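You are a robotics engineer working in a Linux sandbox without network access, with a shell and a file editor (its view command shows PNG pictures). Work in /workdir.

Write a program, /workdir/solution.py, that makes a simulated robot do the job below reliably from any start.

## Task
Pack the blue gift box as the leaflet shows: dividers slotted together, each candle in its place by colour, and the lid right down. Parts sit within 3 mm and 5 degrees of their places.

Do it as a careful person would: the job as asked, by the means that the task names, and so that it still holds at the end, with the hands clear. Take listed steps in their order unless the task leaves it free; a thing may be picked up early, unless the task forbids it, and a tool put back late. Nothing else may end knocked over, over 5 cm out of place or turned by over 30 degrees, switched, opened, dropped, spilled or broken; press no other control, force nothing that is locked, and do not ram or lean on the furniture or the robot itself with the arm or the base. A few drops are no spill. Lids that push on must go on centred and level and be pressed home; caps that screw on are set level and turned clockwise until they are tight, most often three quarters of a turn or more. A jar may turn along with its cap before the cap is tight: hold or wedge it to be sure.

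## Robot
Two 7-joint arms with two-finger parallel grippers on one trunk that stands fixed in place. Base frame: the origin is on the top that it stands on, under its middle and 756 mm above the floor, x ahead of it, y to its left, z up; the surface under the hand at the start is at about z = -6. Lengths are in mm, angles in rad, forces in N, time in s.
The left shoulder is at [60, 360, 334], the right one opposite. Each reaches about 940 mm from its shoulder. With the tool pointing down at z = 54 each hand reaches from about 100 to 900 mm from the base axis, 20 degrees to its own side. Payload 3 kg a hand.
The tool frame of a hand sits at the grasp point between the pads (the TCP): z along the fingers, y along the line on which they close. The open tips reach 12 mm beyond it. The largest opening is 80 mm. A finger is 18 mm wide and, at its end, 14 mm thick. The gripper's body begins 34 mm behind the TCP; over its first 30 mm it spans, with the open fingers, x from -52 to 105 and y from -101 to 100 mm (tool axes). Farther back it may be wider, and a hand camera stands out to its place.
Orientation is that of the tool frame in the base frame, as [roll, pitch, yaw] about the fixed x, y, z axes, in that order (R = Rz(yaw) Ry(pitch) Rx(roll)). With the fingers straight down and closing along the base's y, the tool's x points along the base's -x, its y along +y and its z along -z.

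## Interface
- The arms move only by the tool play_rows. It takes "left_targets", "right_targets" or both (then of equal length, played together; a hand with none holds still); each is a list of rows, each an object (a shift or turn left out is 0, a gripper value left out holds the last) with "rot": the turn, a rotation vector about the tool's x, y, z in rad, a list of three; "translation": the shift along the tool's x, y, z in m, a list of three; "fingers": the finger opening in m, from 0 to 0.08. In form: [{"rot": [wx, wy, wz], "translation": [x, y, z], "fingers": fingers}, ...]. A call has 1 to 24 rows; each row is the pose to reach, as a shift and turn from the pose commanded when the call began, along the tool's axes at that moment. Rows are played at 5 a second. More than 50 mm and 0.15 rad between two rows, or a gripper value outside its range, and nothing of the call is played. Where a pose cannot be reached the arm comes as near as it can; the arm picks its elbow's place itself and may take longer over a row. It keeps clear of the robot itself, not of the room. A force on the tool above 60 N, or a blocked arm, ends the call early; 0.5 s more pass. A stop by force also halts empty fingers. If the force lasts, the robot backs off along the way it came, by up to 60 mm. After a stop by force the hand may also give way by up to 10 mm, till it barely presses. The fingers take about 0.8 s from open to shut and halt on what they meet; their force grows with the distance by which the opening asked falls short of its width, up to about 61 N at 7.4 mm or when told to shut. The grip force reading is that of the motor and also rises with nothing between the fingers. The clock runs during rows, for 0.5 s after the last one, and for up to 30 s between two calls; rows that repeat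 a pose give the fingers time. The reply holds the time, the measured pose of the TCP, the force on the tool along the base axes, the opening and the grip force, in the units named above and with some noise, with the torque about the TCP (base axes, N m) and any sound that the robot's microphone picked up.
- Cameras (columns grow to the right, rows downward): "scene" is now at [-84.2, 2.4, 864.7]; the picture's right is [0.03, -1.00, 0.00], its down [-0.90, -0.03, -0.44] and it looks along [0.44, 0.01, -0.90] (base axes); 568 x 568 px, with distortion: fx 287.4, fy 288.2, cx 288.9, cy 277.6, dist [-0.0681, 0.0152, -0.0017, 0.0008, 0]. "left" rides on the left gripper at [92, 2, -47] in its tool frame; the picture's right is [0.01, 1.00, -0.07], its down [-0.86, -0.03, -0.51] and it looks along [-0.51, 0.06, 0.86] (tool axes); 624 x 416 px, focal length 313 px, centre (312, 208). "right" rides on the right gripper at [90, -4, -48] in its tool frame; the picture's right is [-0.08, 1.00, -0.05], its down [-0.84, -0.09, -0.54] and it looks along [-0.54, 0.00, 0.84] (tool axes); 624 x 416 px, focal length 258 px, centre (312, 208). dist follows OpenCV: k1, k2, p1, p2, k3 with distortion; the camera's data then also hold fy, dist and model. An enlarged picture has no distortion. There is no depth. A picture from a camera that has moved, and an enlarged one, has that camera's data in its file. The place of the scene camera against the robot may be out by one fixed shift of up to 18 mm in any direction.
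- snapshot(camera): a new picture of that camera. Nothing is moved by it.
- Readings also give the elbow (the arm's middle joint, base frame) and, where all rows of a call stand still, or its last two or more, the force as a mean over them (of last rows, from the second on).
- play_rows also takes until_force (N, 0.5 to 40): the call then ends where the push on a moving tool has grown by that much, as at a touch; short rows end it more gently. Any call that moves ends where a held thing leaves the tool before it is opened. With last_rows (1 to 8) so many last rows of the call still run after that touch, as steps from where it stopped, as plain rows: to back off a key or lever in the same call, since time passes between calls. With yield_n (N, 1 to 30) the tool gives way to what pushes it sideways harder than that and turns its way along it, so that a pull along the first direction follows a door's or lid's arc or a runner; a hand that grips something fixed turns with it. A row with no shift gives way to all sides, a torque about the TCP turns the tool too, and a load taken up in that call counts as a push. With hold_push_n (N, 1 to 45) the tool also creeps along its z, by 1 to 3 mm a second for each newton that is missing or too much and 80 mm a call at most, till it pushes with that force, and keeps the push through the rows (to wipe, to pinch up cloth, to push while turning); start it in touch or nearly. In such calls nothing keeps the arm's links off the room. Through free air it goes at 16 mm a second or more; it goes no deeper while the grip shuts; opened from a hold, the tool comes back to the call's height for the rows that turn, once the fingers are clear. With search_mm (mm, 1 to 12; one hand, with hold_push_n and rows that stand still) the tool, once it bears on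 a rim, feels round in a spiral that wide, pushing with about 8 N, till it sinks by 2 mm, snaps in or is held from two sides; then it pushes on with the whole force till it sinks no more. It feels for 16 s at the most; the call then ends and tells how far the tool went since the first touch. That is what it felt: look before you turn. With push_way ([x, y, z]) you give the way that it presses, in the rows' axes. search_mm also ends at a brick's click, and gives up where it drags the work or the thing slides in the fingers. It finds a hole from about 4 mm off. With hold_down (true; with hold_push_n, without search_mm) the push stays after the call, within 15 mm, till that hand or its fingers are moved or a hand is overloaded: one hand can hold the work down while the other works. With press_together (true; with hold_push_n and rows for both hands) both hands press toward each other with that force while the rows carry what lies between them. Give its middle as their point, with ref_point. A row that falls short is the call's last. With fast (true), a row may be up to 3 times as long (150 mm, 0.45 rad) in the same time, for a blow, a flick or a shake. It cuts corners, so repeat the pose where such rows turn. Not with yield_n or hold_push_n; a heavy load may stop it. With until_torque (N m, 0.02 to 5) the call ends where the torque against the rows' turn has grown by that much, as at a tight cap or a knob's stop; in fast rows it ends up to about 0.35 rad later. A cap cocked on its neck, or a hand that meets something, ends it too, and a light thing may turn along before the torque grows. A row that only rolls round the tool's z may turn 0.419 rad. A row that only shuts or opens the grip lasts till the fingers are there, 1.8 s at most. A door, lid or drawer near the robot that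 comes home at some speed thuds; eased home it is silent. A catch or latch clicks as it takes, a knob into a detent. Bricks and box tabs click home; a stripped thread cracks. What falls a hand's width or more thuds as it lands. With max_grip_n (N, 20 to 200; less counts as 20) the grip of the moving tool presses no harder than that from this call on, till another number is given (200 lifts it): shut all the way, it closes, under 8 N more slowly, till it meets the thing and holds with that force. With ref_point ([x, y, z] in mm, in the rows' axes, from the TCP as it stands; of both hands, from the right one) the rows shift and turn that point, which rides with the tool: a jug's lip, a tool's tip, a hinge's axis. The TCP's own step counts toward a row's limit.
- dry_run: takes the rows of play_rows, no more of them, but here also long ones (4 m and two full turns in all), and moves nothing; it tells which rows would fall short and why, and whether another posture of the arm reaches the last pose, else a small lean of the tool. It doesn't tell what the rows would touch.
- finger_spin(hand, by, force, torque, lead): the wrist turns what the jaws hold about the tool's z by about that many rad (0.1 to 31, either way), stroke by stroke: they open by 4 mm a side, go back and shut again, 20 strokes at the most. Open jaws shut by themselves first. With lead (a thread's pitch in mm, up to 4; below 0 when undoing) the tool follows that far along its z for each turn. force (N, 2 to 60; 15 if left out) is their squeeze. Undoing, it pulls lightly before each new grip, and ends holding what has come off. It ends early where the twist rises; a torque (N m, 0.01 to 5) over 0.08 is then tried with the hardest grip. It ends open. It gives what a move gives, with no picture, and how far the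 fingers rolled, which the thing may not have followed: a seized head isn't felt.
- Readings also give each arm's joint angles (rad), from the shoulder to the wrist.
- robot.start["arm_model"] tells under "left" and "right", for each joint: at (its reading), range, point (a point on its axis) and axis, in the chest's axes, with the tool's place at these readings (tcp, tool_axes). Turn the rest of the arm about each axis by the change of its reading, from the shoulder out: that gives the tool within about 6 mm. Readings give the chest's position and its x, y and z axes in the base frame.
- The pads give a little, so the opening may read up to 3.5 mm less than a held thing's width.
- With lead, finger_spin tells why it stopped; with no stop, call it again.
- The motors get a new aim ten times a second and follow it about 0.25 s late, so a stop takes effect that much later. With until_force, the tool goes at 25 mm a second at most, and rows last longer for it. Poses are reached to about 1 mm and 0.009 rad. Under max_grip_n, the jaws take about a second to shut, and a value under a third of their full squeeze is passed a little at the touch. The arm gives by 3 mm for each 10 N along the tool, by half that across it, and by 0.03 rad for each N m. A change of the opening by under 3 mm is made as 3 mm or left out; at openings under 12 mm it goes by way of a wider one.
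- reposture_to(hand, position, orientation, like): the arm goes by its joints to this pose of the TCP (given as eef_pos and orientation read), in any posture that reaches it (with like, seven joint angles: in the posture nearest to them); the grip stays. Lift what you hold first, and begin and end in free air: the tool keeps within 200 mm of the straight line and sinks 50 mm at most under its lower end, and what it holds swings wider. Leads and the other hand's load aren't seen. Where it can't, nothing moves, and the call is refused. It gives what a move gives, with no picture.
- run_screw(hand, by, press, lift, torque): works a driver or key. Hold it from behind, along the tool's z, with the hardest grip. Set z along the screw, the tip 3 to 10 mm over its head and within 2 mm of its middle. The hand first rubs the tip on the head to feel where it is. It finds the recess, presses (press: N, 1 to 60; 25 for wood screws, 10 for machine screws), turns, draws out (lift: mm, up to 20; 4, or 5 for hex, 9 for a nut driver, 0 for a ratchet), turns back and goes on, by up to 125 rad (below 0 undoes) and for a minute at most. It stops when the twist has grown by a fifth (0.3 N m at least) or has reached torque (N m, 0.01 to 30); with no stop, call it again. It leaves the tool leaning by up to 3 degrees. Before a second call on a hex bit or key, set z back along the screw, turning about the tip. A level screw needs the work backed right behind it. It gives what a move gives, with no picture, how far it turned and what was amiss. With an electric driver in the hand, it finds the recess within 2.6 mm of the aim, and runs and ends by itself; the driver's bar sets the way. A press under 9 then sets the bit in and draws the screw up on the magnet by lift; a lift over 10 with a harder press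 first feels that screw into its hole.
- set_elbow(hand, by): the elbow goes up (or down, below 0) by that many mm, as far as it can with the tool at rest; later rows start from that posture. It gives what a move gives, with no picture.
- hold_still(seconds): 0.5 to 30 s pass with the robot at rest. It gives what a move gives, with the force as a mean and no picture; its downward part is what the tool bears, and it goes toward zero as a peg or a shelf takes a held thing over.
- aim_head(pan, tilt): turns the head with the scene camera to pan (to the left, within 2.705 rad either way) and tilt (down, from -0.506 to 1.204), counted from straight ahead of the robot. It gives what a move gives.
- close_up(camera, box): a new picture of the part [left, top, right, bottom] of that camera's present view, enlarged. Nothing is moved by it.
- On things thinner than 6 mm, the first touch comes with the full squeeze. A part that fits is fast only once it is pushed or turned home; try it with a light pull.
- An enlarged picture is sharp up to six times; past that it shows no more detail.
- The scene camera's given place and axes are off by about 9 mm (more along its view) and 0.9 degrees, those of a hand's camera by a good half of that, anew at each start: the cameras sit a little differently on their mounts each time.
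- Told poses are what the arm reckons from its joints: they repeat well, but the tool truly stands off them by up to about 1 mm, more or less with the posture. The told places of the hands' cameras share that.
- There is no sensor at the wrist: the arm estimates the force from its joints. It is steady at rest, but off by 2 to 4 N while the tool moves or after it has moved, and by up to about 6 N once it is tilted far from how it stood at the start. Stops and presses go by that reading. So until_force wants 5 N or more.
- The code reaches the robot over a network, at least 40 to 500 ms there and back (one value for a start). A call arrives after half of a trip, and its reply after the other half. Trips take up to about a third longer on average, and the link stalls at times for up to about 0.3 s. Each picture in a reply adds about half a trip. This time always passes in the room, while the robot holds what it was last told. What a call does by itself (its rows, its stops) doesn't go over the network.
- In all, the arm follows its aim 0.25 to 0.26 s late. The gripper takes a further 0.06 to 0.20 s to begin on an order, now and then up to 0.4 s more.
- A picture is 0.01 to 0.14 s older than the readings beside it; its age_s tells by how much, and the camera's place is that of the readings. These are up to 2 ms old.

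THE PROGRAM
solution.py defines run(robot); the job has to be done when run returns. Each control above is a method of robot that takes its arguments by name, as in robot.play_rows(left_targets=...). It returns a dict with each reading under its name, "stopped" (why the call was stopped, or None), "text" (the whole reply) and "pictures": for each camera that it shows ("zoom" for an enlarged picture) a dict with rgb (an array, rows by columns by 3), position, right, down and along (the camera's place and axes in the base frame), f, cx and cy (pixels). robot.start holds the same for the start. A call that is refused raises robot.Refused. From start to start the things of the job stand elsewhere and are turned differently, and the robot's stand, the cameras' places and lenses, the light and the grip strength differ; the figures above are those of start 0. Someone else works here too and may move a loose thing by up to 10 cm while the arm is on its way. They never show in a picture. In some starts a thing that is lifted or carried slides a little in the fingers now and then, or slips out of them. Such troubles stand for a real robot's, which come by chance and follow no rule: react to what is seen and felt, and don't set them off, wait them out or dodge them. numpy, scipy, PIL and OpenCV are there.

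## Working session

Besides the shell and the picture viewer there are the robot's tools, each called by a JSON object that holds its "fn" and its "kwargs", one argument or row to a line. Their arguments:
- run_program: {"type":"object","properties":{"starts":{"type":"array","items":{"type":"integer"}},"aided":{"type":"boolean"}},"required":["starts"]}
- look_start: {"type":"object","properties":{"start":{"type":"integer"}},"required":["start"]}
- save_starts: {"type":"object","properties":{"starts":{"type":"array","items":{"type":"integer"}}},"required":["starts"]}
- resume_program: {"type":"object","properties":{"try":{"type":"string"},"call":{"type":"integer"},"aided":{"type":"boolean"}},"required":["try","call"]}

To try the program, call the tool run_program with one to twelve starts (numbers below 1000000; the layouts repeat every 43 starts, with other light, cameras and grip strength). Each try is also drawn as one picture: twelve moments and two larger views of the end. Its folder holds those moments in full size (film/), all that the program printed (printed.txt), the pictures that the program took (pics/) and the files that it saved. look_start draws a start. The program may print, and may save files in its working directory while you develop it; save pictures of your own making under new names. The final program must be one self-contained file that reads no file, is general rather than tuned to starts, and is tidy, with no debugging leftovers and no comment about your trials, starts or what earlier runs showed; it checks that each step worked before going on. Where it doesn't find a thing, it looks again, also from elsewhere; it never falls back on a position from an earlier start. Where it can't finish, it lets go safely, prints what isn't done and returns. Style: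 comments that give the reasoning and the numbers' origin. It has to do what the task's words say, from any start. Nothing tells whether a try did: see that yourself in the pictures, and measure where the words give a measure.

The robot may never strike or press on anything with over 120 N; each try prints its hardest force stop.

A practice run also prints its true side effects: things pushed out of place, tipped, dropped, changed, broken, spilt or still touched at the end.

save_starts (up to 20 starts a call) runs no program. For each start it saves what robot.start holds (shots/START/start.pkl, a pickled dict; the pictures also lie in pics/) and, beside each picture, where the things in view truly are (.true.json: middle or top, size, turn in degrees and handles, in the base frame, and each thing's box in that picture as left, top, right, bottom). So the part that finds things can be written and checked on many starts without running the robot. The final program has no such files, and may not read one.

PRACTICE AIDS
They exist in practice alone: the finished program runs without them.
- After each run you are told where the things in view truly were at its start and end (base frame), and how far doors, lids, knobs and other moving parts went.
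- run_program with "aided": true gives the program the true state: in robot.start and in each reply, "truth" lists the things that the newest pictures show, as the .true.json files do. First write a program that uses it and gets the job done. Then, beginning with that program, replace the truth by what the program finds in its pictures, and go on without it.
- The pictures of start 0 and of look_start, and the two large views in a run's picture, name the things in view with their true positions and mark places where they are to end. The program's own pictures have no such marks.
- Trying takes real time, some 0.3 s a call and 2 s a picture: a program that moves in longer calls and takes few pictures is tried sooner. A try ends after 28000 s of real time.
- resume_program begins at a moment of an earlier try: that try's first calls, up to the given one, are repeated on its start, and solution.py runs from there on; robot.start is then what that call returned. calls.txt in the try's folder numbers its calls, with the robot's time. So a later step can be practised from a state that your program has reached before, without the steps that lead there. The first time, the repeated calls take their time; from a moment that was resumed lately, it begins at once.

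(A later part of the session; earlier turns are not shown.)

```bash
cd /workdir && cat dev/p5_bench.py
```

```text
# --------------------------------------------------------------- the bench
# Limits on a thing's support. A thing that is there has 0.7 to 1; chance edges give up to 0.55.
SURE, LIKELY, GONE = 0.75, 0.58, 0.4


def lens_matrix(picture):
    return np.array([[picture["f"], 0, picture["cx"]], [0, picture.get("fy", picture["f"]), picture["cy"]], [0, 0, 1]])


def distortion(picture):
    return np.array(picture.get("dist", np.zeros(5)), float)


def around(point, half):
    return np.array([point[:2] - half, point[:2] + half])


def margin(points, by):
    return (np.asarray(points, float)[:, None] + by * np.r_[np.eye(3), -np.eye(3)]).reshape(-1, 3)


def overlap(one, other):
    """Whether two things would fill the same room: a point well inside one is within 3 mm of the
    other. The small parts may lie in the box and in the rack."""
    pairs = (one, other), (other, one)
    if any(a.shape in (BOX, RACK) and b.shape.marks for a, b in pairs):
        return False
    return any(clearance((a.corners + a.middle) / 2, 0, [b.hull]) < 3 for a, b in pairs)


def bare(colours):
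    """Where a plan view has the bench's own hue, in light or shade."""
    return (np.hypot(colours @ RED, colours @ BLUE) < 0.06) & (abs(colours @ LIGHT) < 0.6)


def mark_strengths(view, part, hiders):
    """How plainly each of a part's marks that is in sight shows as a line under 3 mm wide."""
    for mark in part.shape.marks:
        mark = carry(part.scaled, mark)
        if view.shows(mark, [part.hull, *hiders]).all():
            across = unit(np.cross(mark[-1] - mark[0], view.eye - mark[0]))
            profile = view.colours(mark[:, None] + np.outer(np.linspace(-4, 4, 33), across)).mean(0)
            left, middle, right = profile[:-16], profile[8:-8], profile[16:]
            yield (np.minimum(strength(middle - left, ANY), strength(middle - right, ANY))
                   - strength(left - right, ANY) / 2).max()


class Bench:
    """What is known of the bench and the things on it, and the looking that keeps it true."""

    def __init__(self, rig):
        self.rig = rig
        self.height = -6.0  # as the robot's description has it, until the box's foot is measured
        self.corrections = {camera: np.eye(4) for camera in rig.lenses}
        self.things = [Thing(shape) for shape in (BOX, RACK, LID, LEAFLET, LONG, SHORT, *CANDLES.values())
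                       for _ in range(shape.count)]
        self.box, self.rack, self.lid, self.leaflet = self.things[:4]
        self.rack_filled = False
        self.cloth, self.board = [], []
        self.mistakes = []  # finds that a closer look didn't bear out
        self.hints = []     # finds that were too weak to go by
        first = rig.lenses["scene"]
        straight = cv2.undistort(np.asarray(first["rgb"]), lens_matrix(first), distortion(first), None,
                                 lens_matrix(dict(first, fy=first["f"])))
        self.first_view = self.view("scene", dict(first, rgb=straight))
        self.find_outline()

    def view(self, camera, picture):
        arms = self.rig.arms.values()
        return View(picture, self.corrections[camera], np.vstack([POLE[:3], *(np.r_[arm.body(), arm.column] for arm in arms)]))

    def look(self, camera, points=None):
        """A new picture, enlarged as far as the points and the lens (six times) allow."""
        lens = self.rig.lenses[camera]
        size = np.array(np.shape(lens["rgb"])[1::-1], float)
        low, high = 0 * size, size
        if points is not None:
            arm = self.rig.arms.get(camera)
            frame = arm.tool @ arm.mount if arm else told_pose(lens) @ self.corrections[camera]
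            local = np.maximum(carry(inv(frame), points), [-np.inf, -np.inf, 1])
            pixels = cv2.projectPoints(local, np.zeros(3), np.zeros(3), lens_matrix(lens), distortion(lens))[0][:, 0]
            low, high = np.clip(pixels.min(0), 0, size), np.clip(pixels.max(0), 0, size)
        half = size / 2 * max(*(high - low) / size, 1 / 6)
        middle = np.clip((low + high) / 2, half, size - half)
        reply = self.rig.call("close_up", camera=camera, box=np.r_[middle - half, middle + half].tolist())
        return self.view(camera, reply["pictures"]["zoom"])

    def plan_view(self, view):
        """A scene picture from above: places, and colours against the bench's own, which is
        taken between the arms' feet, where little stands."""
        grid = np.stack(np.meshgrid(np.arange(-140, 1000, 4), np.arange(-900, 900, 4), self.height, indexing="ij"), -1)[:, :, 0]
        colours = cv2.GaussianBlur(view.colours(grid), (0, 0), 1)
        return grid, colours - np.median(colours[(abs(grid[..., :2] - [150, 0]) < [70, 200]).all(-1)], axis=0)

    def find_outline(self):
        """Fences the arms in round the bench. A wall stands at its far edge, and tall shelves
        stand against its left end from 90 mm ahead of its near edge backward."""
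        grid, colours = self.plan_view(self.first_view)
        pieces = ndimage.label(ndimage.binary_opening(bare(colours), iterations=3))[0]
        ahead = pieces[(abs(grid[..., :2] - [300, 0]) < [300, 480]).all(-1)]
        middle, sides, degrees = cv2.minAreaRect(np.float32(grid[np.isin(pieces, ahead[ahead > 0])][:, :2]))
        self.outline = cv2.boxPoints((middle, sides, degrees))
        frame = flat(*middle, 0, np.radians((degrees + 45) % 90 - 45))
        depth, width = carry(inv(frame), np.c_[self.outline, np.zeros(4)]).max(0)[:2]
        walls = np.array([[-1, 0, 0, depth - 20], [1, 0, 0, depth + 300], [0, -1, 0, width + 250], [0, 1, 0, width + 250]])
        self.fence = moved(frame, [*walls[:, None], block([-1e3, width - 25, -1e3], [115 - depth, 2e3, 2e3])])

    def find_cloth(self):
        """The yellowest patch over 70 mm wide is the heap of cloth, unless it is the wood round
        the rack or the lid. It is kept clear of as a mound 150 mm high."""
        grid, colours = self.plan_view(self.first_view)
        warm = ndimage.binary_closing(colours @ YELLOW > 0.3, iterations=2) & (grid[..., 0] > 100)
        pieces, count = ndimage.label(ndimage.binary_opening(warm, cv2.getStructuringElement(cv2.MORPH_ELLIPSE, (17, 17))))
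        self.cloth = []
        if not count:
            return
        places = grid[pieces == 1 + np.argmax(ndimage.mean(colours @ (YELLOW - RED / 2), pieces, range(1, count + 1)))]
        if all(np.linalg.norm(places.mean(0) - thing.middle) > 200 for thing in (self.rack, self.lid) if thing.trust):
            mound = drum(0, self.height, self.height + 150)
            mound[:16, 2] = 0.4
            mound[:16, 3] = -(places @ mound[:16, :3].T).max(0) - 20
            self.cloth = [mound / np.linalg.norm(mound[:, :3], axis=1, keepdims=True)]

    def find_board(self):
        """Finds the outline of the board under the lid, starting from the middle of the wood round it."""
        view = self.look("scene", margin([self.lid.middle], 260))
        grid, colours = self.plan_view(view)
        wood = np.float32(colours @ RED > 0.2) * (np.linalg.norm(grid - self.lid.middle, axis=-1) < 260)
        share = cv2.blur(wood, (68, 68))
        middle, best = grid[share > 0.95 * share.max()].mean(0), LIKELY
        for yaw in (-0.2, 0, 0.2):
            board = Thing(LID_BOARD, flat(*middle))

            def setter(x):
                board.frame = flat(*middle) @ flat(x[0], x[1], 0, yaw + x[2]) @ np.diag([1 + x[3], 1 + x[4], 1, 1])

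            adjust([(view, board)], setter, [40, 40, 0.2, 0.1, 0.1], 35, lambda _: self.hiders())
            trust = support([view], board, self.hiders()) or 0
            if trust > best:
                best, self.board = trust, [block([-139, -136, 0], [139, 136, BOARD + 1]) @ np.linalg.inv(board.frame)]

    def clearings(self, part):
        """The roomiest places of bare bench, where a part can be put down."""
        zone = np.array([[60, -480], [600, 480]])
        view = self.look("scene", list(itertools.product(*zone.T, [self.height])))
        grid, colours = self.plan_view(view)
        free = ndimage.binary_closing(bare(colours)) & ((grid[..., :2] > zone[0]) & (grid[..., :2] < zone[1])).all(-1)
        free &= clearance(grid[:, :, None] + 8 * Z, 0, self.solids()[1:]) > 0
        room, places = 4 * ndimage.distance_transform_edt(free), []
        while room.max() > part.shape.radius and len(places) < 4:
            places.append(grid[np.unravel_index(room.argmax(), room.shape)])
            room[np.linalg.norm(grid - places[-1], axis=-1) < 100] = 0
        return places

    def known(self, *but):
        return [thing for thing in self.things if thing.trust and thing not in but]

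    def hiders(self, *but):
        return [solid for thing in self.known(*but) for solid in thing.solids]

    def solids(self, *but):
        """What the arms keep clear of. Until they are found, the boards may be anywhere, and
        the leaflet anywhere along the wall."""
        standing = [thing for thing in self.known(*but) if not isinstance(thing.holder, Arm)]
        ground = self.height + (1 if self.board and self.rack.trust else BOARD)
        out = [np.array([[0, 0, 1, -ground]]), *self.board, *self.fence, *self.cloth]
        if not self.leaflet.trust:
            out.append(np.r_[self.fence[0] - [0, 0, 0, 240], [[0, 0, 1, -LEAFLET.high[2]]]])
        return out + [solid for thing in standing for solid in thing.solids]

    def move(self, thing, frame):
        """Notes a thing's new pose; what it holds has gone along."""
        for held in self.things:
            if held.holder is thing:
                held.frame = frame @ inv(thing.frame) @ held.frame
        thing.frame = frame

    def lose(self, thing):
        self.mistakes.append(Thing(thing.shape, thing.frame))
        thing.trust = 0.0

    def ground(self, thing):
        """The height of what a thing rests on: the bench, a board or the rack."""
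        if thing.lodged:
            return thing.foot
        rack, board = ([solid] * bool(self.rack.trust) for solid in self.rack.solids)
        spot = np.array([[*thing.middle[:2], self.height + BOARD / 2]])
        if thing.shape.marks and clearance(spot + BOARD * Z, 0, rack) < 0:
            return self.rack.corners[:, 2].max()
        return self.height + BOARD * (thing.shape is RACK or clearance(spot, 0, self.board + board) < 0)

    def fit_resting(self, view, thing, hiders, reach):
        """One view tells a thing's distance only to some percent. Within that, the thing is taken
        to rest on the ground, which makes its place much more exact. Returns its support."""
        lodging = self.ground(thing)
        trust = fit([view], thing, hiders, reach) or 0
        way = thing.middle - view.eye
        slide = ((lodging if thing.lodged else self.ground(thing)) - thing.foot) / way[2]
        if trust < GONE or abs(slide) > 0.05:
            return trust
        thing.frame = shift(*way * slide) @ thing.frame
        return max(trust, fit([view], thing, hiders, 3, rise=0.1) or 0)

    def refit(self, view, thing, reach):
        """Measures a thing near where it was, and returns whether it is still there."""
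        trial = copy.copy(thing)
        trust = self.fit_resting(view, trial, self.hiders(thing), reach)
        if trust >= LIKELY:
            self.move(thing, trial.frame)
            thing.trust = max(thing.trust, trust)
        return trust >= LIKELY

    def locate(self, views, part):
        """Finds a part near its last place from views from several sides, however it lies or
        leans. It is lost if it isn't there."""
        shape, hiders, best = part.shape, self.hiders(part), Thing(part.shape)

        def is_free(thing):
            return not any(overlap(thing, other) for other in self.known(part, self.box, self.leaflet) if shape is not LID)

        def guesses():
            yield views[0], Thing(shape, part.frame)
            for level, view in itertools.product((BOARD, RIM), views):
                chart = Chart(view, around(part.middle, 60), 2.5, 1.1 * shape.radius)
                things = chart.things(shape, self.height + level, np.linspace(0, np.pi / 2, 5), (0, 2 * np.pi))
                yield from zip([view] * 3, filter(is_free, things))

        for view, thing in guesses():
            fit([view], thing, hiders, 6, 0.1)
            thing.trust = fit(views, thing, hiders, 8, 0.2) or 0
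            if thing.trust > best.trust and is_free(thing):
                best = thing
            if best.trust >= SURE:
                break
        if best.trust < LIKELY:
            return self.lose(part)
        part.frame, part.trust, part.lodged = best.frame, best.trust, True

    def find_top(self, views, part):
        """Turns a part's frame over if its marks are at the other end. Returns whether the views
        tell: a mark has a strength of 0.1 or more, a plain place hardly any."""
        other_way, hiders = Thing(part.shape, part.frame @ part.shape.upended()), self.hiders(part)
        top, foot = (np.mean([found for view in views for found in mark_strengths(view, way, hiders)] or [FAINTEST])
                     for way in (part, other_way))
        print("marks", top, foot)
        if foot > top:
            part.frame = other_way.frame
        return abs(top - foot) > FAINTEST / 2

    def measure(self, views, part, guesses, pivot, spread):
        """Measures the box and a part together, so that what the cameras' poses err by drops out.
        Most often the part is right at the first guess. If not, it is sought round each guess in
        turn, moved about the pivot by some `spread`, until it fits in all views. Returns its support."""
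        box, results = self.box, []
        box_frame = raised(box.frame, self.height - box.foot)
        cameras = [(view, view.frame) for view in views[1:]]
        for guess, share, enough in [(guesses[0], 0.25, SURE)] + [(guess, 1, (LIKELY + SURE) / 2) for guess in guesses]:
            def setter(x, guess=guess):
                self.move(box, box_frame @ flat(*x[:4]))
                part.frame = pivot @ twist(x[4:10]) @ inv(pivot) @ guess
                for (view, frame), six in zip(cameras, x[10:].reshape(-1, 6)):
                    view.frame = about(box_frame[:3, 3], twist(six)) @ frame

            x = adjust(list(itertools.product(views, (box, part))), setter,
                       [5, 5, 1, 0.05, *np.multiply(spread, share)] + ([1.5] * 3 + [0.004] * 3) * len(cameras), 5, self.hiders)
            trusts = [trust for view in views if (trust := support([view], part, self.hiders(part))) is not None] or [0]
            results.append((np.mean(trusts) - 0.05 * share, functools.partial(setter, x)))
            if min(trusts) > enough:
                break
        trust, restore = max(results, key=lambda result: result[0])
        restore()
        box_trust = support(views, box, self.hiders(box))
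        if box_trust is not None and box_trust < (GONE + LIKELY) / 2:
            box.trust = 0.0
            raise Trouble("the box isn't where it was")
        return trust

    def check(self, view):
        """Counts the loose things as lost that a view shows to be gone."""
        for thing in self.known(self.leaflet):
            if thing.holder is None and view.grain(thing.middle) < 2:
                hiders = self.hiders(thing)
                trust = support([view], thing, hiders)
                if trust is not None and trust < GONE and (fit([view], Thing(thing.shape, thing.frame), hiders, 8) or 0) < GONE:
                    thing.trust = 0.0

    def candidates(self, chart, shape):
        """The likeliest guesses for a shape, each fitted, with its support as its trust."""
        view, reach = chart.view, 3.2 * chart.cell
        settled = [thing for thing in self.known() if thing.trust >= SURE and getattr(thing.holder, "shape", None) is not shape]
        hiders = [solid for thing in settled for solid in thing.solids]

        def grounded(thing):
            way = thing.middle - view.eye
            return Thing(shape, shift(*way * (self.ground(thing) - thing.foot) / way[2]) @ thing.frame)

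        def possible(thing):
            return (cv2.pointPolygonTest(self.outline, thing.middle[:2], False) > 0
                    and view.shows(thing.middle[None] + Z, hiders)[0] and not any(overlap(thing, other) for other in settled))

        for tip in shape.tips:
            things = map(grounded, chart.things(shape, self.height + shape.level, [tip], shape.turns))
            for thing in itertools.islice(filter(possible, things), 2 + shape.count):
                contents = []
                if shape in (BOX, RACK):
                    # They look the same both ways round, and keep the nearer way with what they hold.
                    old = self.box if shape is BOX else self.rack
                    thing.frame = thing.frame @ turn(Z * np.pi * (old.frame[:3, 0] @ thing.frame[:3, 0] < 0))
                    contents = moved(thing.frame @ inv(old.frame), [held.hull for held in self.things if held.holder is old])
                if shape is LEAFLET:
                    thing.trust = fit([view], thing, hiders, reach, 0.03) or 0
                else:
                    thing.trust = self.fit_resting(view, thing, hiders + contents, reach)
                doubted = any(wrong.shape is shape and overlap(wrong, thing) for wrong in self.mistakes)
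                if thing.trust >= (SURE if doubted else LIKELY):
                    yield thing
                elif thing.trust > GONE / 2:
                    self.hints.append(thing)

    def seek(self, view, zone, shapes):
        """Looks in a zone for those things of the shapes that are lost or doubtful."""
        def open_things(shape):
            return [thing for thing in self.things if thing.shape is shape and thing.holder is None and thing.trust < SURE]

        shapes = [shape for shape in shapes if open_things(shape)]
        if not shapes:
            return
        radius = max(shape.radius for shape in shapes)
        chart = Chart(view, zone, max(2.5, radius / 42), 1.1 * radius)
        found = [thing for shape in shapes for thing in self.candidates(chart, shape)]
        for new in sorted(found, key=lambda thing: -thing.trust):
            own = open_things(new.shape)
            rivals = [thing for thing in self.known() if thing.holder not in own and overlap(thing, new)]
            old = min(own, key=lambda thing: (thing not in rivals, thing.trust), default=None)
            if old and all(thing.trust < new.trust and thing.holder is None for thing in (old, *rivals)):
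                for thing in rivals:
                    thing.trust = 0.0
                self.move(old, new.frame)
                old.trust, old.lodged = new.trust, False

    def review(self, view, zone):
        self.check(view)
        self.seek(view, zone, [BOX, LID, RACK])
        self.seek(view, zone, [*CANDLES.values()] + [*DIVIDERS] * self.rack_filled)

    def half(self, side):
        """The zone of the bench ahead of the robot and to one side."""
        low, high = self.outline.min(0), self.outline.max(0)
        return np.array([[70, -90 if side > 0 else low[1]], [high[0] - 60, high[1] if side > 0 else 90]])

    def survey(self, side):
        (x0, y0), (x1, y1) = zone = self.half(side)
        self.review(self.look("scene", list(itertools.product([x0, x1], [y0, y1], [self.height]))), zone)

    def fill_rack(self):
        """Enters the dividers as standing in the rack's grooves, 2.6 mm over its foot."""
        if self.rack.frame[0, 1] > 0:
            self.rack.frame = self.rack.frame @ turn(Z * np.pi)
        for thing, y in zip([thing for thing in self.things if thing.shape in DIVIDERS], GROOVES):
            thing.frame = self.rack.frame @ shift(0, y * thing.scale, 2.6 * thing.scale)
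            thing.holder, thing.trust = self.rack, SURE
        self.rack_filled = True

    def read_leaflet(self, camera):
        """The candles' colours in the leaflet's step 4: back row, then front row, each from the
        left. None unless each is plain to see and each colour comes twice."""
        wax = np.array([[132, 216], [156, 211], [179, 205], [123, 200], [146, 195], [169, 190]])  # mm on the sheet
        spots = wax[:, None] + list(itertools.product(range(-6, 7, 2), range(-3, 4, 2)))
        spots = carry(SHEET, np.pad(spots, ((0, 0), (0, 0), (0, 1))))
        view = self.look(camera, margin(self.leaflet.corners, 20))
        sheet = Thing(LEAFLET, self.leaflet.frame)
        if (fit([view], sheet, self.hiders(self.leaflet), 20, 0.03) or 0) < LIKELY:
            return None
        spots = carry(sheet.frame, spots)
        if not view.shows(spots[:, 0]).all():
            return None
        colours = np.median(view.colours(spots), axis=1)
        likes = np.array([likeness(colours, colour) for colour in CANDLES])
        order = [list(CANDLES)[i] for i in likes.argmax(0)]
        return order if likes.max(0).min() > 0.15 and sorted(order) == sorted([*CANDLES] * 2) else None

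    def calibrate(self, sightings):
        """Finds how the cameras truly sit, the set's scale and the bench's height from views of
        the box. `sightings` holds (camera, view, the box as fitted in that view alone)."""
        cameras = list(dict.fromkeys(camera for camera, _, _ in sightings))
        begin, box, before = sightings[0][2].frame, Thing(BOX), dict(self.corrections)
        begin, scale = flat(*begin[:3, 3], yaw_of(begin)), Thing.set_scale
        pairs = [(view, box) for _, view, _ in sightings]
        traces = [trace(view, seen, [], 2) for _, view, seen in sightings]
        corrections = {}

        def setter(x):
            box.frame, Thing.set_scale = begin @ flat(*x[:4]), scale + x[4]
            corrections.update({camera: before[camera] @ twist(six) for camera, six in zip(cameras, x[5:].reshape(-1, 6))})
            for camera, view, _ in sightings:
                view.frame = view.told @ corrections[camera]

        # The cameras' spreads are those of the robot's description.
        spread = np.r_[20, 20, 20, 0.05, 0.03,
                       np.ravel([[14] * 3 + [0.016] * 3 if camera == "scene" else [5] * 3 + [0.009] * 3 for camera in cameras])]
        x = np.zeros(len(spread))
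        for reach in (30, 10, 4, 2):
            x = solve(pairs, traces, setter, spread, x, reach)
        adjust(pairs, setter, spread, 2, lambda _: self.hiders(self.box), x)
        if min(support([view], box, self.hiders(self.box)) or 0 for view, _ in pairs) < GONE:
            Thing.set_scale = scale
            raise Trouble("the views of the box don't agree")
        self.corrections.update(corrections)
        for arm in self.rig.arms.values():
            arm.mount = arm.mount @ inv(before[arm.name]) @ self.corrections[arm.name]
        self.box.frame, self.height = box.frame, box.frame[2, 3]
        self.first_view.frame = self.first_view.told @ self.corrections["scene"]
        self.find_outline()
```

```bash
cd /workdir && sed -n 1,360p dev/p6_job.py
```

```text
# ------------------------------------------------------------------- grips

CARRY = 95   # a carried part's foot over the bench: 20 mm over the lid's bow, the highest part
REGRIP = 6   # the cost of a grip that has to be changed before the part can be packed

Grip = collections.namedtuple("Grip", "drawback tool width")  # the tool's pose is in the part's frame
Reach = collections.namedtuple("Reach", "cost arm frame grip opening posture")  # of a part at `frame`


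@functools.cache
def likenesses(shape):
    """The turns after which a part is the same."""
    count = 24 if isinstance(shape, Candle) else 2
    return np.array([turn(Z * 2 * np.pi * k / count) for k in range(count)])


def packing_grips(shape):
    """The grips from above that a part can be packed with, upright or tilted along the fingers'
    faces. A candle stands 17 mm out of the box, so the tips' lower corner may reach 13.5 mm down."""
    scale = Thing.set_scale
    if shape is LID:
        places, height, width = [0], LID_TOP * scale + 14, 18 * scale   # by the knot: it is too wide for the jaws
    elif shape is LONG:
        places, height, width = [0, -42, 42, -52, 52], CARD * scale - 3, 2
    elif shape is SHORT:
        places, height, width = [-15, 15, -27, 27], CARD * scale - 3, 2   # beside the long one that it crosses
    else:
        places, height, width = [0], WAX * scale - 1.5, 2 * WAX_RADIUS * scale
    return [Grip(4 * abs(tilt) + abs(x) / 25,
                 shift(x * scale, 0, height + 12 * np.cos(tilt) + 9 * abs(np.sin(tilt)) - 12) @ DOWN @ turn(Y * tilt), width)
            for tilt in np.linspace(-1, 1, 11) for x in places]


@functools.cache
def other_grips(shape):
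    """Grips for a part that lies, stands on its head or stands awkwardly. A candle is taken
    across, less deep where it lies low, or by its two ends; a divider by an end, or where it lies
    flat by its two edges."""
    scale, tops = Thing.set_scale, packing_grips(shape)
    if shape is LID:
        return tops
    grips = tops + [Grip(drawback, shape.upended() @ tool, width) for drawback, tool, width in tops]
    for side in (1, -1):
        def at(x, z, tilt):
            return shift(side * x, 0, z * scale) @ DOWN @ turn(Y * side * tilt)

        if shape in DIVIDERS:
            end = shape.high[0] * scale - 12
            grips += [Grip(2 * tilt, at(end + 6, CARD - 6, tilt), 2) for tilt in (1.0, 1.15, 1.3)]
            grips += [Grip(abs(x) / 30, shift(x, 0, CARD / 2 * scale) @ turn(X * side * np.pi / 2) @ shift(0, 0, -16), CARD * scale)
                      for x in np.linspace(-end, end, 6)]
            continue
        grips.append(Grip(5, at(15, WAX / 2, np.pi / 2), WAX * scale))
        for short, z, notch in itertools.product((3, 7, 10), range(0, 50, 7), range(-18, 19)):
            tool = at(short, z, np.pi / 2 + notch / 16)
            axis = carry(inv(tool), np.outer(np.arange(WAX * scale), Z))
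            touch = ((abs(axis[:, 0]) < 9) & (abs(axis[:, 2] - 2) < 8)).sum()  # mm along which the pads lie on it
            if touch >= 6:
                # Every third notch of tilt will mostly do; those between are for tight corners.
                drawback = short / 8 + 20 / touch + abs(z - 21) / 20 - 1 + 4 * bool(notch % 3)
                grips.append(Grip(drawback, tool, 2 * WAX_RADIUS * scale))
    # The gripper's body, 34 mm behind the TCP, has to stay off the part.
    return [grip for grip in grips if carry(inv(grip.tool), shape.rows[:, :3] * scale)[:, 2].min() > -31]


class Planner:
    """Chooses hand, grip and postures for a part. Costs are as in Chain.strain: under 2 is easy."""

    def __init__(self, bench, part, seats):
        self.bench, self.part, self.seats = bench, part, seats
        self.others, self.all = bench.solids(part), bench.solids()
        self.packing_costs = functools.cache(self.packing_costs)

    def reach(self, arm, frames, grip, opening, way, room, limit):
        """The easiest way to have a grip, or its like, on the part at one of the frames, with the
        hand `room` mm clear of other things; `way(tool, mm)` leads away from there. None if all
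        cost more than the limit."""
        frames = np.reshape([frame @ likenesses(self.part.shape) for frame in frames], (-1, 4, 4))
        frames = frames[(frames @ grip.tool)[:, 2, 2] < -0.2]
        rooms = np.full(len(frames), np.inf)
        for by in (0, 12, 30, HOVER):
            if len(frames):
                rooms = np.minimum(rooms, arm.hand_room(way(frames @ grip.tool, by), self.others, opening))
                frames, rooms = frames[rooms > room], rooms[rooms > room]
        best = None
        for frame, room in zip(frames, rooms):
            tool = frame @ grip.tool
            cost = 3 * np.exp(-room / 3) + 2 * arm.failures_near(tool)
            if cost + 0.3 < limit:
                strain, posture = arm.plan([way(tool, HOVER), tool], self.all)
                if cost + strain < limit:
                    limit = cost + strain
                    best = Reach(limit, arm, frame, grip, opening, posture)
        return best

    def take(self, arm, grip, limit):
        return (self.reach(arm, [self.part.frame], grip, grip.width + 16, backed, 1, limit)
                or self.reach(arm, [self.part.frame], grip, grip.width + 10, backed, 1, limit))

    def put(self, arm, grip, frames, room, limit=20):
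        return self.reach(arm, frames, grip, max(13, grip.width + 6), raised, room, limit)

    def packing_costs(self, arm):
        """(cost, grip) for the grips with which an arm can pack the part with ease."""
        puts = (self.put(arm, grip, self.seats, 2, 6) for grip in packing_grips(self.part.shape))
        return [(put.cost + put.grip.drawback, put.grip) for put in puts if put]

    def receptions(self, giver, held):
        """(cost, likeness, grip), cheapest first: the packing grips that the other hand has room
        for while the part is held."""
        sames, options = likenesses(self.part.shape), []
        hand = carry_spheres(held.tool, hand_spheres(held.width + 16, giver.mount))
        for cost, grip in self.packing_costs(giver.other):
            other = hand_spheres(grip.width + 16, giver.other.mount)
            rooms = np.min([sphere_gap(*swept(backed(sames @ grip.tool, by), other), hand) - more
                            for by, more in ((0, 0), (20, 0), (HOVER, ELBOW_ROOM))], axis=0)
            options += [(cost + 8 * np.exp(-room / 8), same, grip) for room, same in zip(rooms, sames) if room > 3]
        return sorted(options, key=lambda option: option[0])

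    def fetch(self):
        """(take, put): how a hand can take the part, and with that grip put it in a seat.
        Either is None where there is no such way."""
        shape, best, limit = self.part.shape, (None, None), 40
        options = ([(grip.drawback, grip, True) for grip in packing_grips(shape)]
                   + [(grip.drawback + REGRIP, grip, False) for grip in other_grips(shape)])
        options.sort(key=lambda option: option[0])
        for (cost, grip, packs), arm in itertools.product(options, self.bench.rig.arms.values()):
            # A hand that reaches far across drives the other arm from its own ground.
            cost += (min(0, arm.side * self.part.middle[1]) / 140) ** 2
            take = cost + 1.5 < limit and self.take(arm, grip, limit - cost - 1)
            if not take:
                continue
            cost += take.cost
            if packs:
                put = self.put(arm, grip, self.seats, 2, limit - cost)
                cost += put.cost if put else np.inf
            else:
                put = None
                cost += min([option[0] / 2 for option in self.receptions(arm, grip)] + [REGRIP])
            if cost < limit:
                best, limit = (take, put), cost
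        return best

    def exchange(self, giver):
        """(give, take): how the other hand can take the part over in the air, with a grip that it
        can be packed with. None if there is no way."""
        taker, held, best, limit = giver.other, Grip(0, giver.grip, giver.width), None, 25
        for outlay, same, grip in self.receptions(giver, held)[:10]:
            for frame in self.meetings(giver, held.tool, same @ grip.tool):
                tool = frame @ same @ grip.tool
                cost = outlay + 3 * taker.failures_near(tool) + tool[2, 3] / 100  # low is better, should it fall
                if cost + 2 > limit or min(giver.hand_room(frame @ held.tool, self.all, 80), taker.hand_room(tool, self.all, 80)) < 20:
                    continue
                strain, posture = giver.plan([frame @ held.tool, backed(frame @ held.tool, HOVER)], self.all)
                if cost + strain + 1 < limit:
                    _, centres, radii = giver.chain.links(posture)
                    more, other_posture = taker.plan([backed(tool, HOVER), tool], self.all, np.c_[centres[0], radii + ELBOW_ROOM - 20])
                    if cost + strain + more < limit:
                        limit = cost + strain + more
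                        best = (Reach(strain, giver, frame, held, held.width + 16, posture),
                                Reach(more, taker, frame @ same, grip, grip.width + 16, other_posture))
        return best

    def meetings(self, giver, first, second):
        """Frames for the part midway between the arms, such that the two tools on it (poses in
        its own frame) come from above, each from its own side."""
        across = unit(giver.side * (second - first)[:3, 2])
        ahead = unit(np.cross((first + second)[:3, 2] + 0.01 * first[:3, 0], across))
        between = pose(np.c_[ahead, across, np.cross(ahead, across)], (first + second)[:3, 3] / 2)
        return [shift(x, 0, self.bench.height + z) @ turn(Y * pitch) @ turn(X * roll) @ inv(between)
                for x, z in ((360, 170), (420, 280)) for pitch in (0, -0.6) for roll in (0, -0.4, 0.4)]

    def rest(self, arm):
        """How the held part can be stood up in a clearing, or failing that laid down there."""
        shape, places = self.part.shape, self.bench.clearings(self.part)
        for tip in (0, np.pi / 2, -np.pi / 2, np.pi):
            yaws = [0] if isinstance(shape, Candle) and not tip else np.arange(0, np.pi, 0.4)
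            frames = [flat(*place, yaw) @ shape.tipped(tip) for place in places for yaw in yaws]
            if put := self.put(arm, Grip(0, arm.grip, arm.width), frames, -3):
                return put
        raise Trouble(f"the {shape.name} can't be put down as it is held")


# ----------------------------------------------------------------- the job

TRIES = 8  # rounds without progress after which the job is given up


class Step:
    """One part's seat, as a pose in the box's frame, and the leaflet's picture that shows it.
    It is `checked` once its part was seen to sit there."""

    def __init__(self, picture, shape, x, y, z, yaw=0.0):
        self.picture, self.shape, self.part, self.checked = picture, shape, None, False
        self.seat = flat(*np.multiply([x * PITCH, y * PITCH, z], Thing.set_scale), yaw)


class Packer:
    def __init__(self, robot):
        self.rig = Rig(robot)
        self.bench = Bench(self.rig)
        self.arms = list(self.rig.arms.values())
        self.calibrated, self.steps = [], []
        self.fetches, self.insertions = collections.Counter(), collections.Counter()  # for each part
        self.missing = set()  # things that were looked for in vain

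    # Going about

    def go(self, arm, tool, posture):
        """Goes to a pose; if the other arm is in the way, that one makes room."""
        try:
            arm.travel(tool, posture, self.bench.solids())
        except Blocked:
            self.park(arm.other, arm.body(posture))
            arm.travel(tool, posture, self.bench.solids())

    def go_to_any(self, arm, tools, keep_off=NO_SPHERES):
        """Goes to the first of the poses that can be held with ease. Returns whether it did."""
        solids, beside = self.bench.solids(), np.r_[arm.other.body(), keep_off]
        for tool in tools:
            if arm.hand_room(tool, solids, 80) > 15:
                cost, posture = arm.plan([tool], solids, beside + [0, 0, 0, ELBOW_ROOM - 20])
                if cost < 6 and apart(arm.body(posture), beside) > ELBOW_ROOM:
                    with contextlib.suppress(Blocked):
                        arm.travel(tool, posture, solids)
                        if not arm.part and arm.gap < 75:
                            arm.fingers(80)  # out of its own camera's sight
                        return True
        return False

    def park(self, arm, keep_off=NO_SPHERES):
        """High on its own side: out of the head's sight, with its own camera looking round its foot."""
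        places = itertools.product((330, 480, 620), (320, 450), range(520, 200, -50))
        if not self.go_to_any(arm, [flat(x, arm.side * y, z, -arm.side * 2.2) @ DOWN for z, x, y in places], keep_off):
            raise Blocked(f"the {arm.name} arm can't get out of the way")

    def park_both(self):
        for arm in sorted(self.arms, key=lambda arm: -arm.side * arm.tool[1, 3]):
            with contextlib.suppress(Blocked):
                self.park(arm)

    def withdraw(self, arm):
        """The hands may start close to the wall and the leaflet: up and straight back comes first."""
        arm.line(raised(arm.aim, max(0, 330 - arm.aim[2, 3])), 40)
        arm.line(shift(min(0, 400 - arm.aim[0, 3]), 0, 0) @ arm.aim, 40)

    def send_camera(self, point, poses):
        """Sends an empty hand to the first of `poses(arm)` that it can get to: the hand nearer to a
        point if it can. Returns its camera's name, or None."""
        arms = sorted((arm for arm in self.arms if not arm.part), key=lambda arm: -arm.side * point[1])
        for arm in arms:
            if arm.side * arm.other.tool[1, 3] > min(0, arm.side * point[1]) - 250:
                with contextlib.suppress(Blocked):
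                    self.park(arm.other)
            if self.go_to_any(arm, poses(arm)):
                return arm.name
        return None

    # Finding things

    def overview(self, point):
        """Looks over the bench round a point with a hand's camera."""
        point = np.r_[point[:2], self.bench.height]
        camera = self.send_camera(point, lambda arm: [arm.looking(point, -arm.side * yaw, 380) for yaw in (2.2, 1.6, 0.8, 0)])
        if camera:
            self.bench.review(self.bench.look(camera), around(point, 200))

    def look_round(self, thing, border):
        """Close views of a thing from up to three sides, from where least of it is hidden."""
        bench, middle, views = self.bench, thing.middle, []
        spots, hiders = carry(thing.scaled, thing.shape.rows[::3, :3]), bench.hiders(thing)
        columns = np.vstack([arm.column for arm in self.arms])
        stands = (210, 0), (210, 0.3), (290, 0), (240, -0.35), (330, -0.45), (260, 0.9)  # distance and tilt

        def poses(arm):
            options = []
            for yaw, (distance, tilt) in itertools.product(np.arange(0, 6.2, 0.35), stands):
                tool = arm.looking(middle, yaw + self.fetches[thing], distance, tilt)
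                eye = (tool @ arm.mount)[:3, 3]
                new = min([0.8] + [np.linalg.norm(unit(eye - middle) - unit(view.eye - middle)) for view in views])
                if new > 0.3:
                    hidden = cuts(hiders, spots, eye - spots) | screened(columns, spots, eye)
                    options.append((hidden.mean() - new + distance / 400 + abs(tilt) / 3, tool))
            return [tool for _, tool in sorted(options, key=lambda option: option[0])]

        while len(views) < 3 and (camera := self.send_camera(middle, poses)):
            views.append(bench.look(camera, margin(thing.corners, border)))
        if not views:
            raise Trouble(f"no camera gets near the {thing.shape.name}")
        return views

    def examine(self, part):
        """Measures how a part lies and which way round. Returns whether it is there."""
        views = self.look_round(part, 45)
        self.bench.locate(views, part)
        if part.trust and part.shape.marks and not self.bench.find_top(views, part):
            raise Trouble(f"it doesn't show which way round the {part.shape.name} is")
        return bool(part.trust)

    def search(self, found):
        """Looks from one place after another, until `found()`."""
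        bench = self.bench
        self.park_both()
        for arm in self.arms:
            if bench.leaflet.trust < SURE:
                (_, y0), (x1, y1) = bench.half(arm.side)
                zone = [[x1 - 250, y0], [x1, y1]]
                bench.seek(bench.look("scene", margin([[x1 - 100, y, 130] for y in (y0, y1)], 170)), zone, [LEAFLET])
        for arm in self.arms:
            bench.survey(arm.side)
        for arm in self.arms:
            if not found():
                bench.review(bench.look(arm.name), bench.half(arm.side))
        bench.find_cloth()
        for x, y in ((200, 330), (330, 60), (480, 380), (130, 100), (300, 520)):
            for arm in self.arms:
                if not found():
                    self.overview(np.array([x, arm.side * y]))

    def find(self, thing):
        """Looks for a lost thing round its last place, then everywhere. A part that leans or has
        fallen into the box shows only weakly from afar, so the likeliest places get a close look."""
        bench, last = self.bench, raised(thing.frame, self.bench.height + BOARD - thing.foot)
        bench.hints, seen_before = [], thing.middle[0] > 50
        if seen_before:
            self.overview(thing.middle)
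        if seen_before and not thing.trust and thing.shape not in (BOX, RACK):
            thing.frame = last
            self.examine(thing)
        if not thing.trust:
            self.search(lambda: thing.trust)
        hints = sorted((hint for hint in bench.hints if hint.shape is thing.shape), key=lambda hint: -hint.trust)
        hints = [hint for i, hint in enumerate(hints) if not any(overlap(hint, better) for better in hints[:i])]
        for frame in [hint.frame for hint in hints[:3]] + [raised(bench.box.frame, LEDGE)]:
            if not thing.trust and thing.shape not in (BOX, RACK):
                thing.frame = frame
                self.examine(thing)
        if not thing.trust:
            self.missing.add(thing)
            raise Trouble(f"the {thing.shape.name} wasn't found")

    # Getting ready

    def sighting(self, camera):
        """A view of the box, with the box fitted to that view alone."""
        bench = self.bench
        view, yaw = bench.look(camera, margin(bench.box.corners, 30)), yaw_of(bench.box.frame)
        chart = Chart(view, around(bench.box.middle, 50), 2.5, 1.1 * BOX.radius)
        for box in chart.things(BOX, bench.height, [0], (yaw - 0.12, yaw + 0.13))[:3]:
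            if (fit([view], box, bench.hiders(bench.box), 8, 0.02) or 0) >= LIKELY:
                return [(camera, view, box)]
        return []

    def calibrate(self, arm):
        """The box is looked at from three sides, from afar and aslant: the turns show where the
        camera sits on the hand, the distances show the box's true size."""
        bench, sightings = self.bench, []
        for yaw, distance, tilt in ((2.4, 200, 0), (0.8, 200, 0), (-0.8, 200, 0), (0.8, 220, 0.45),
```

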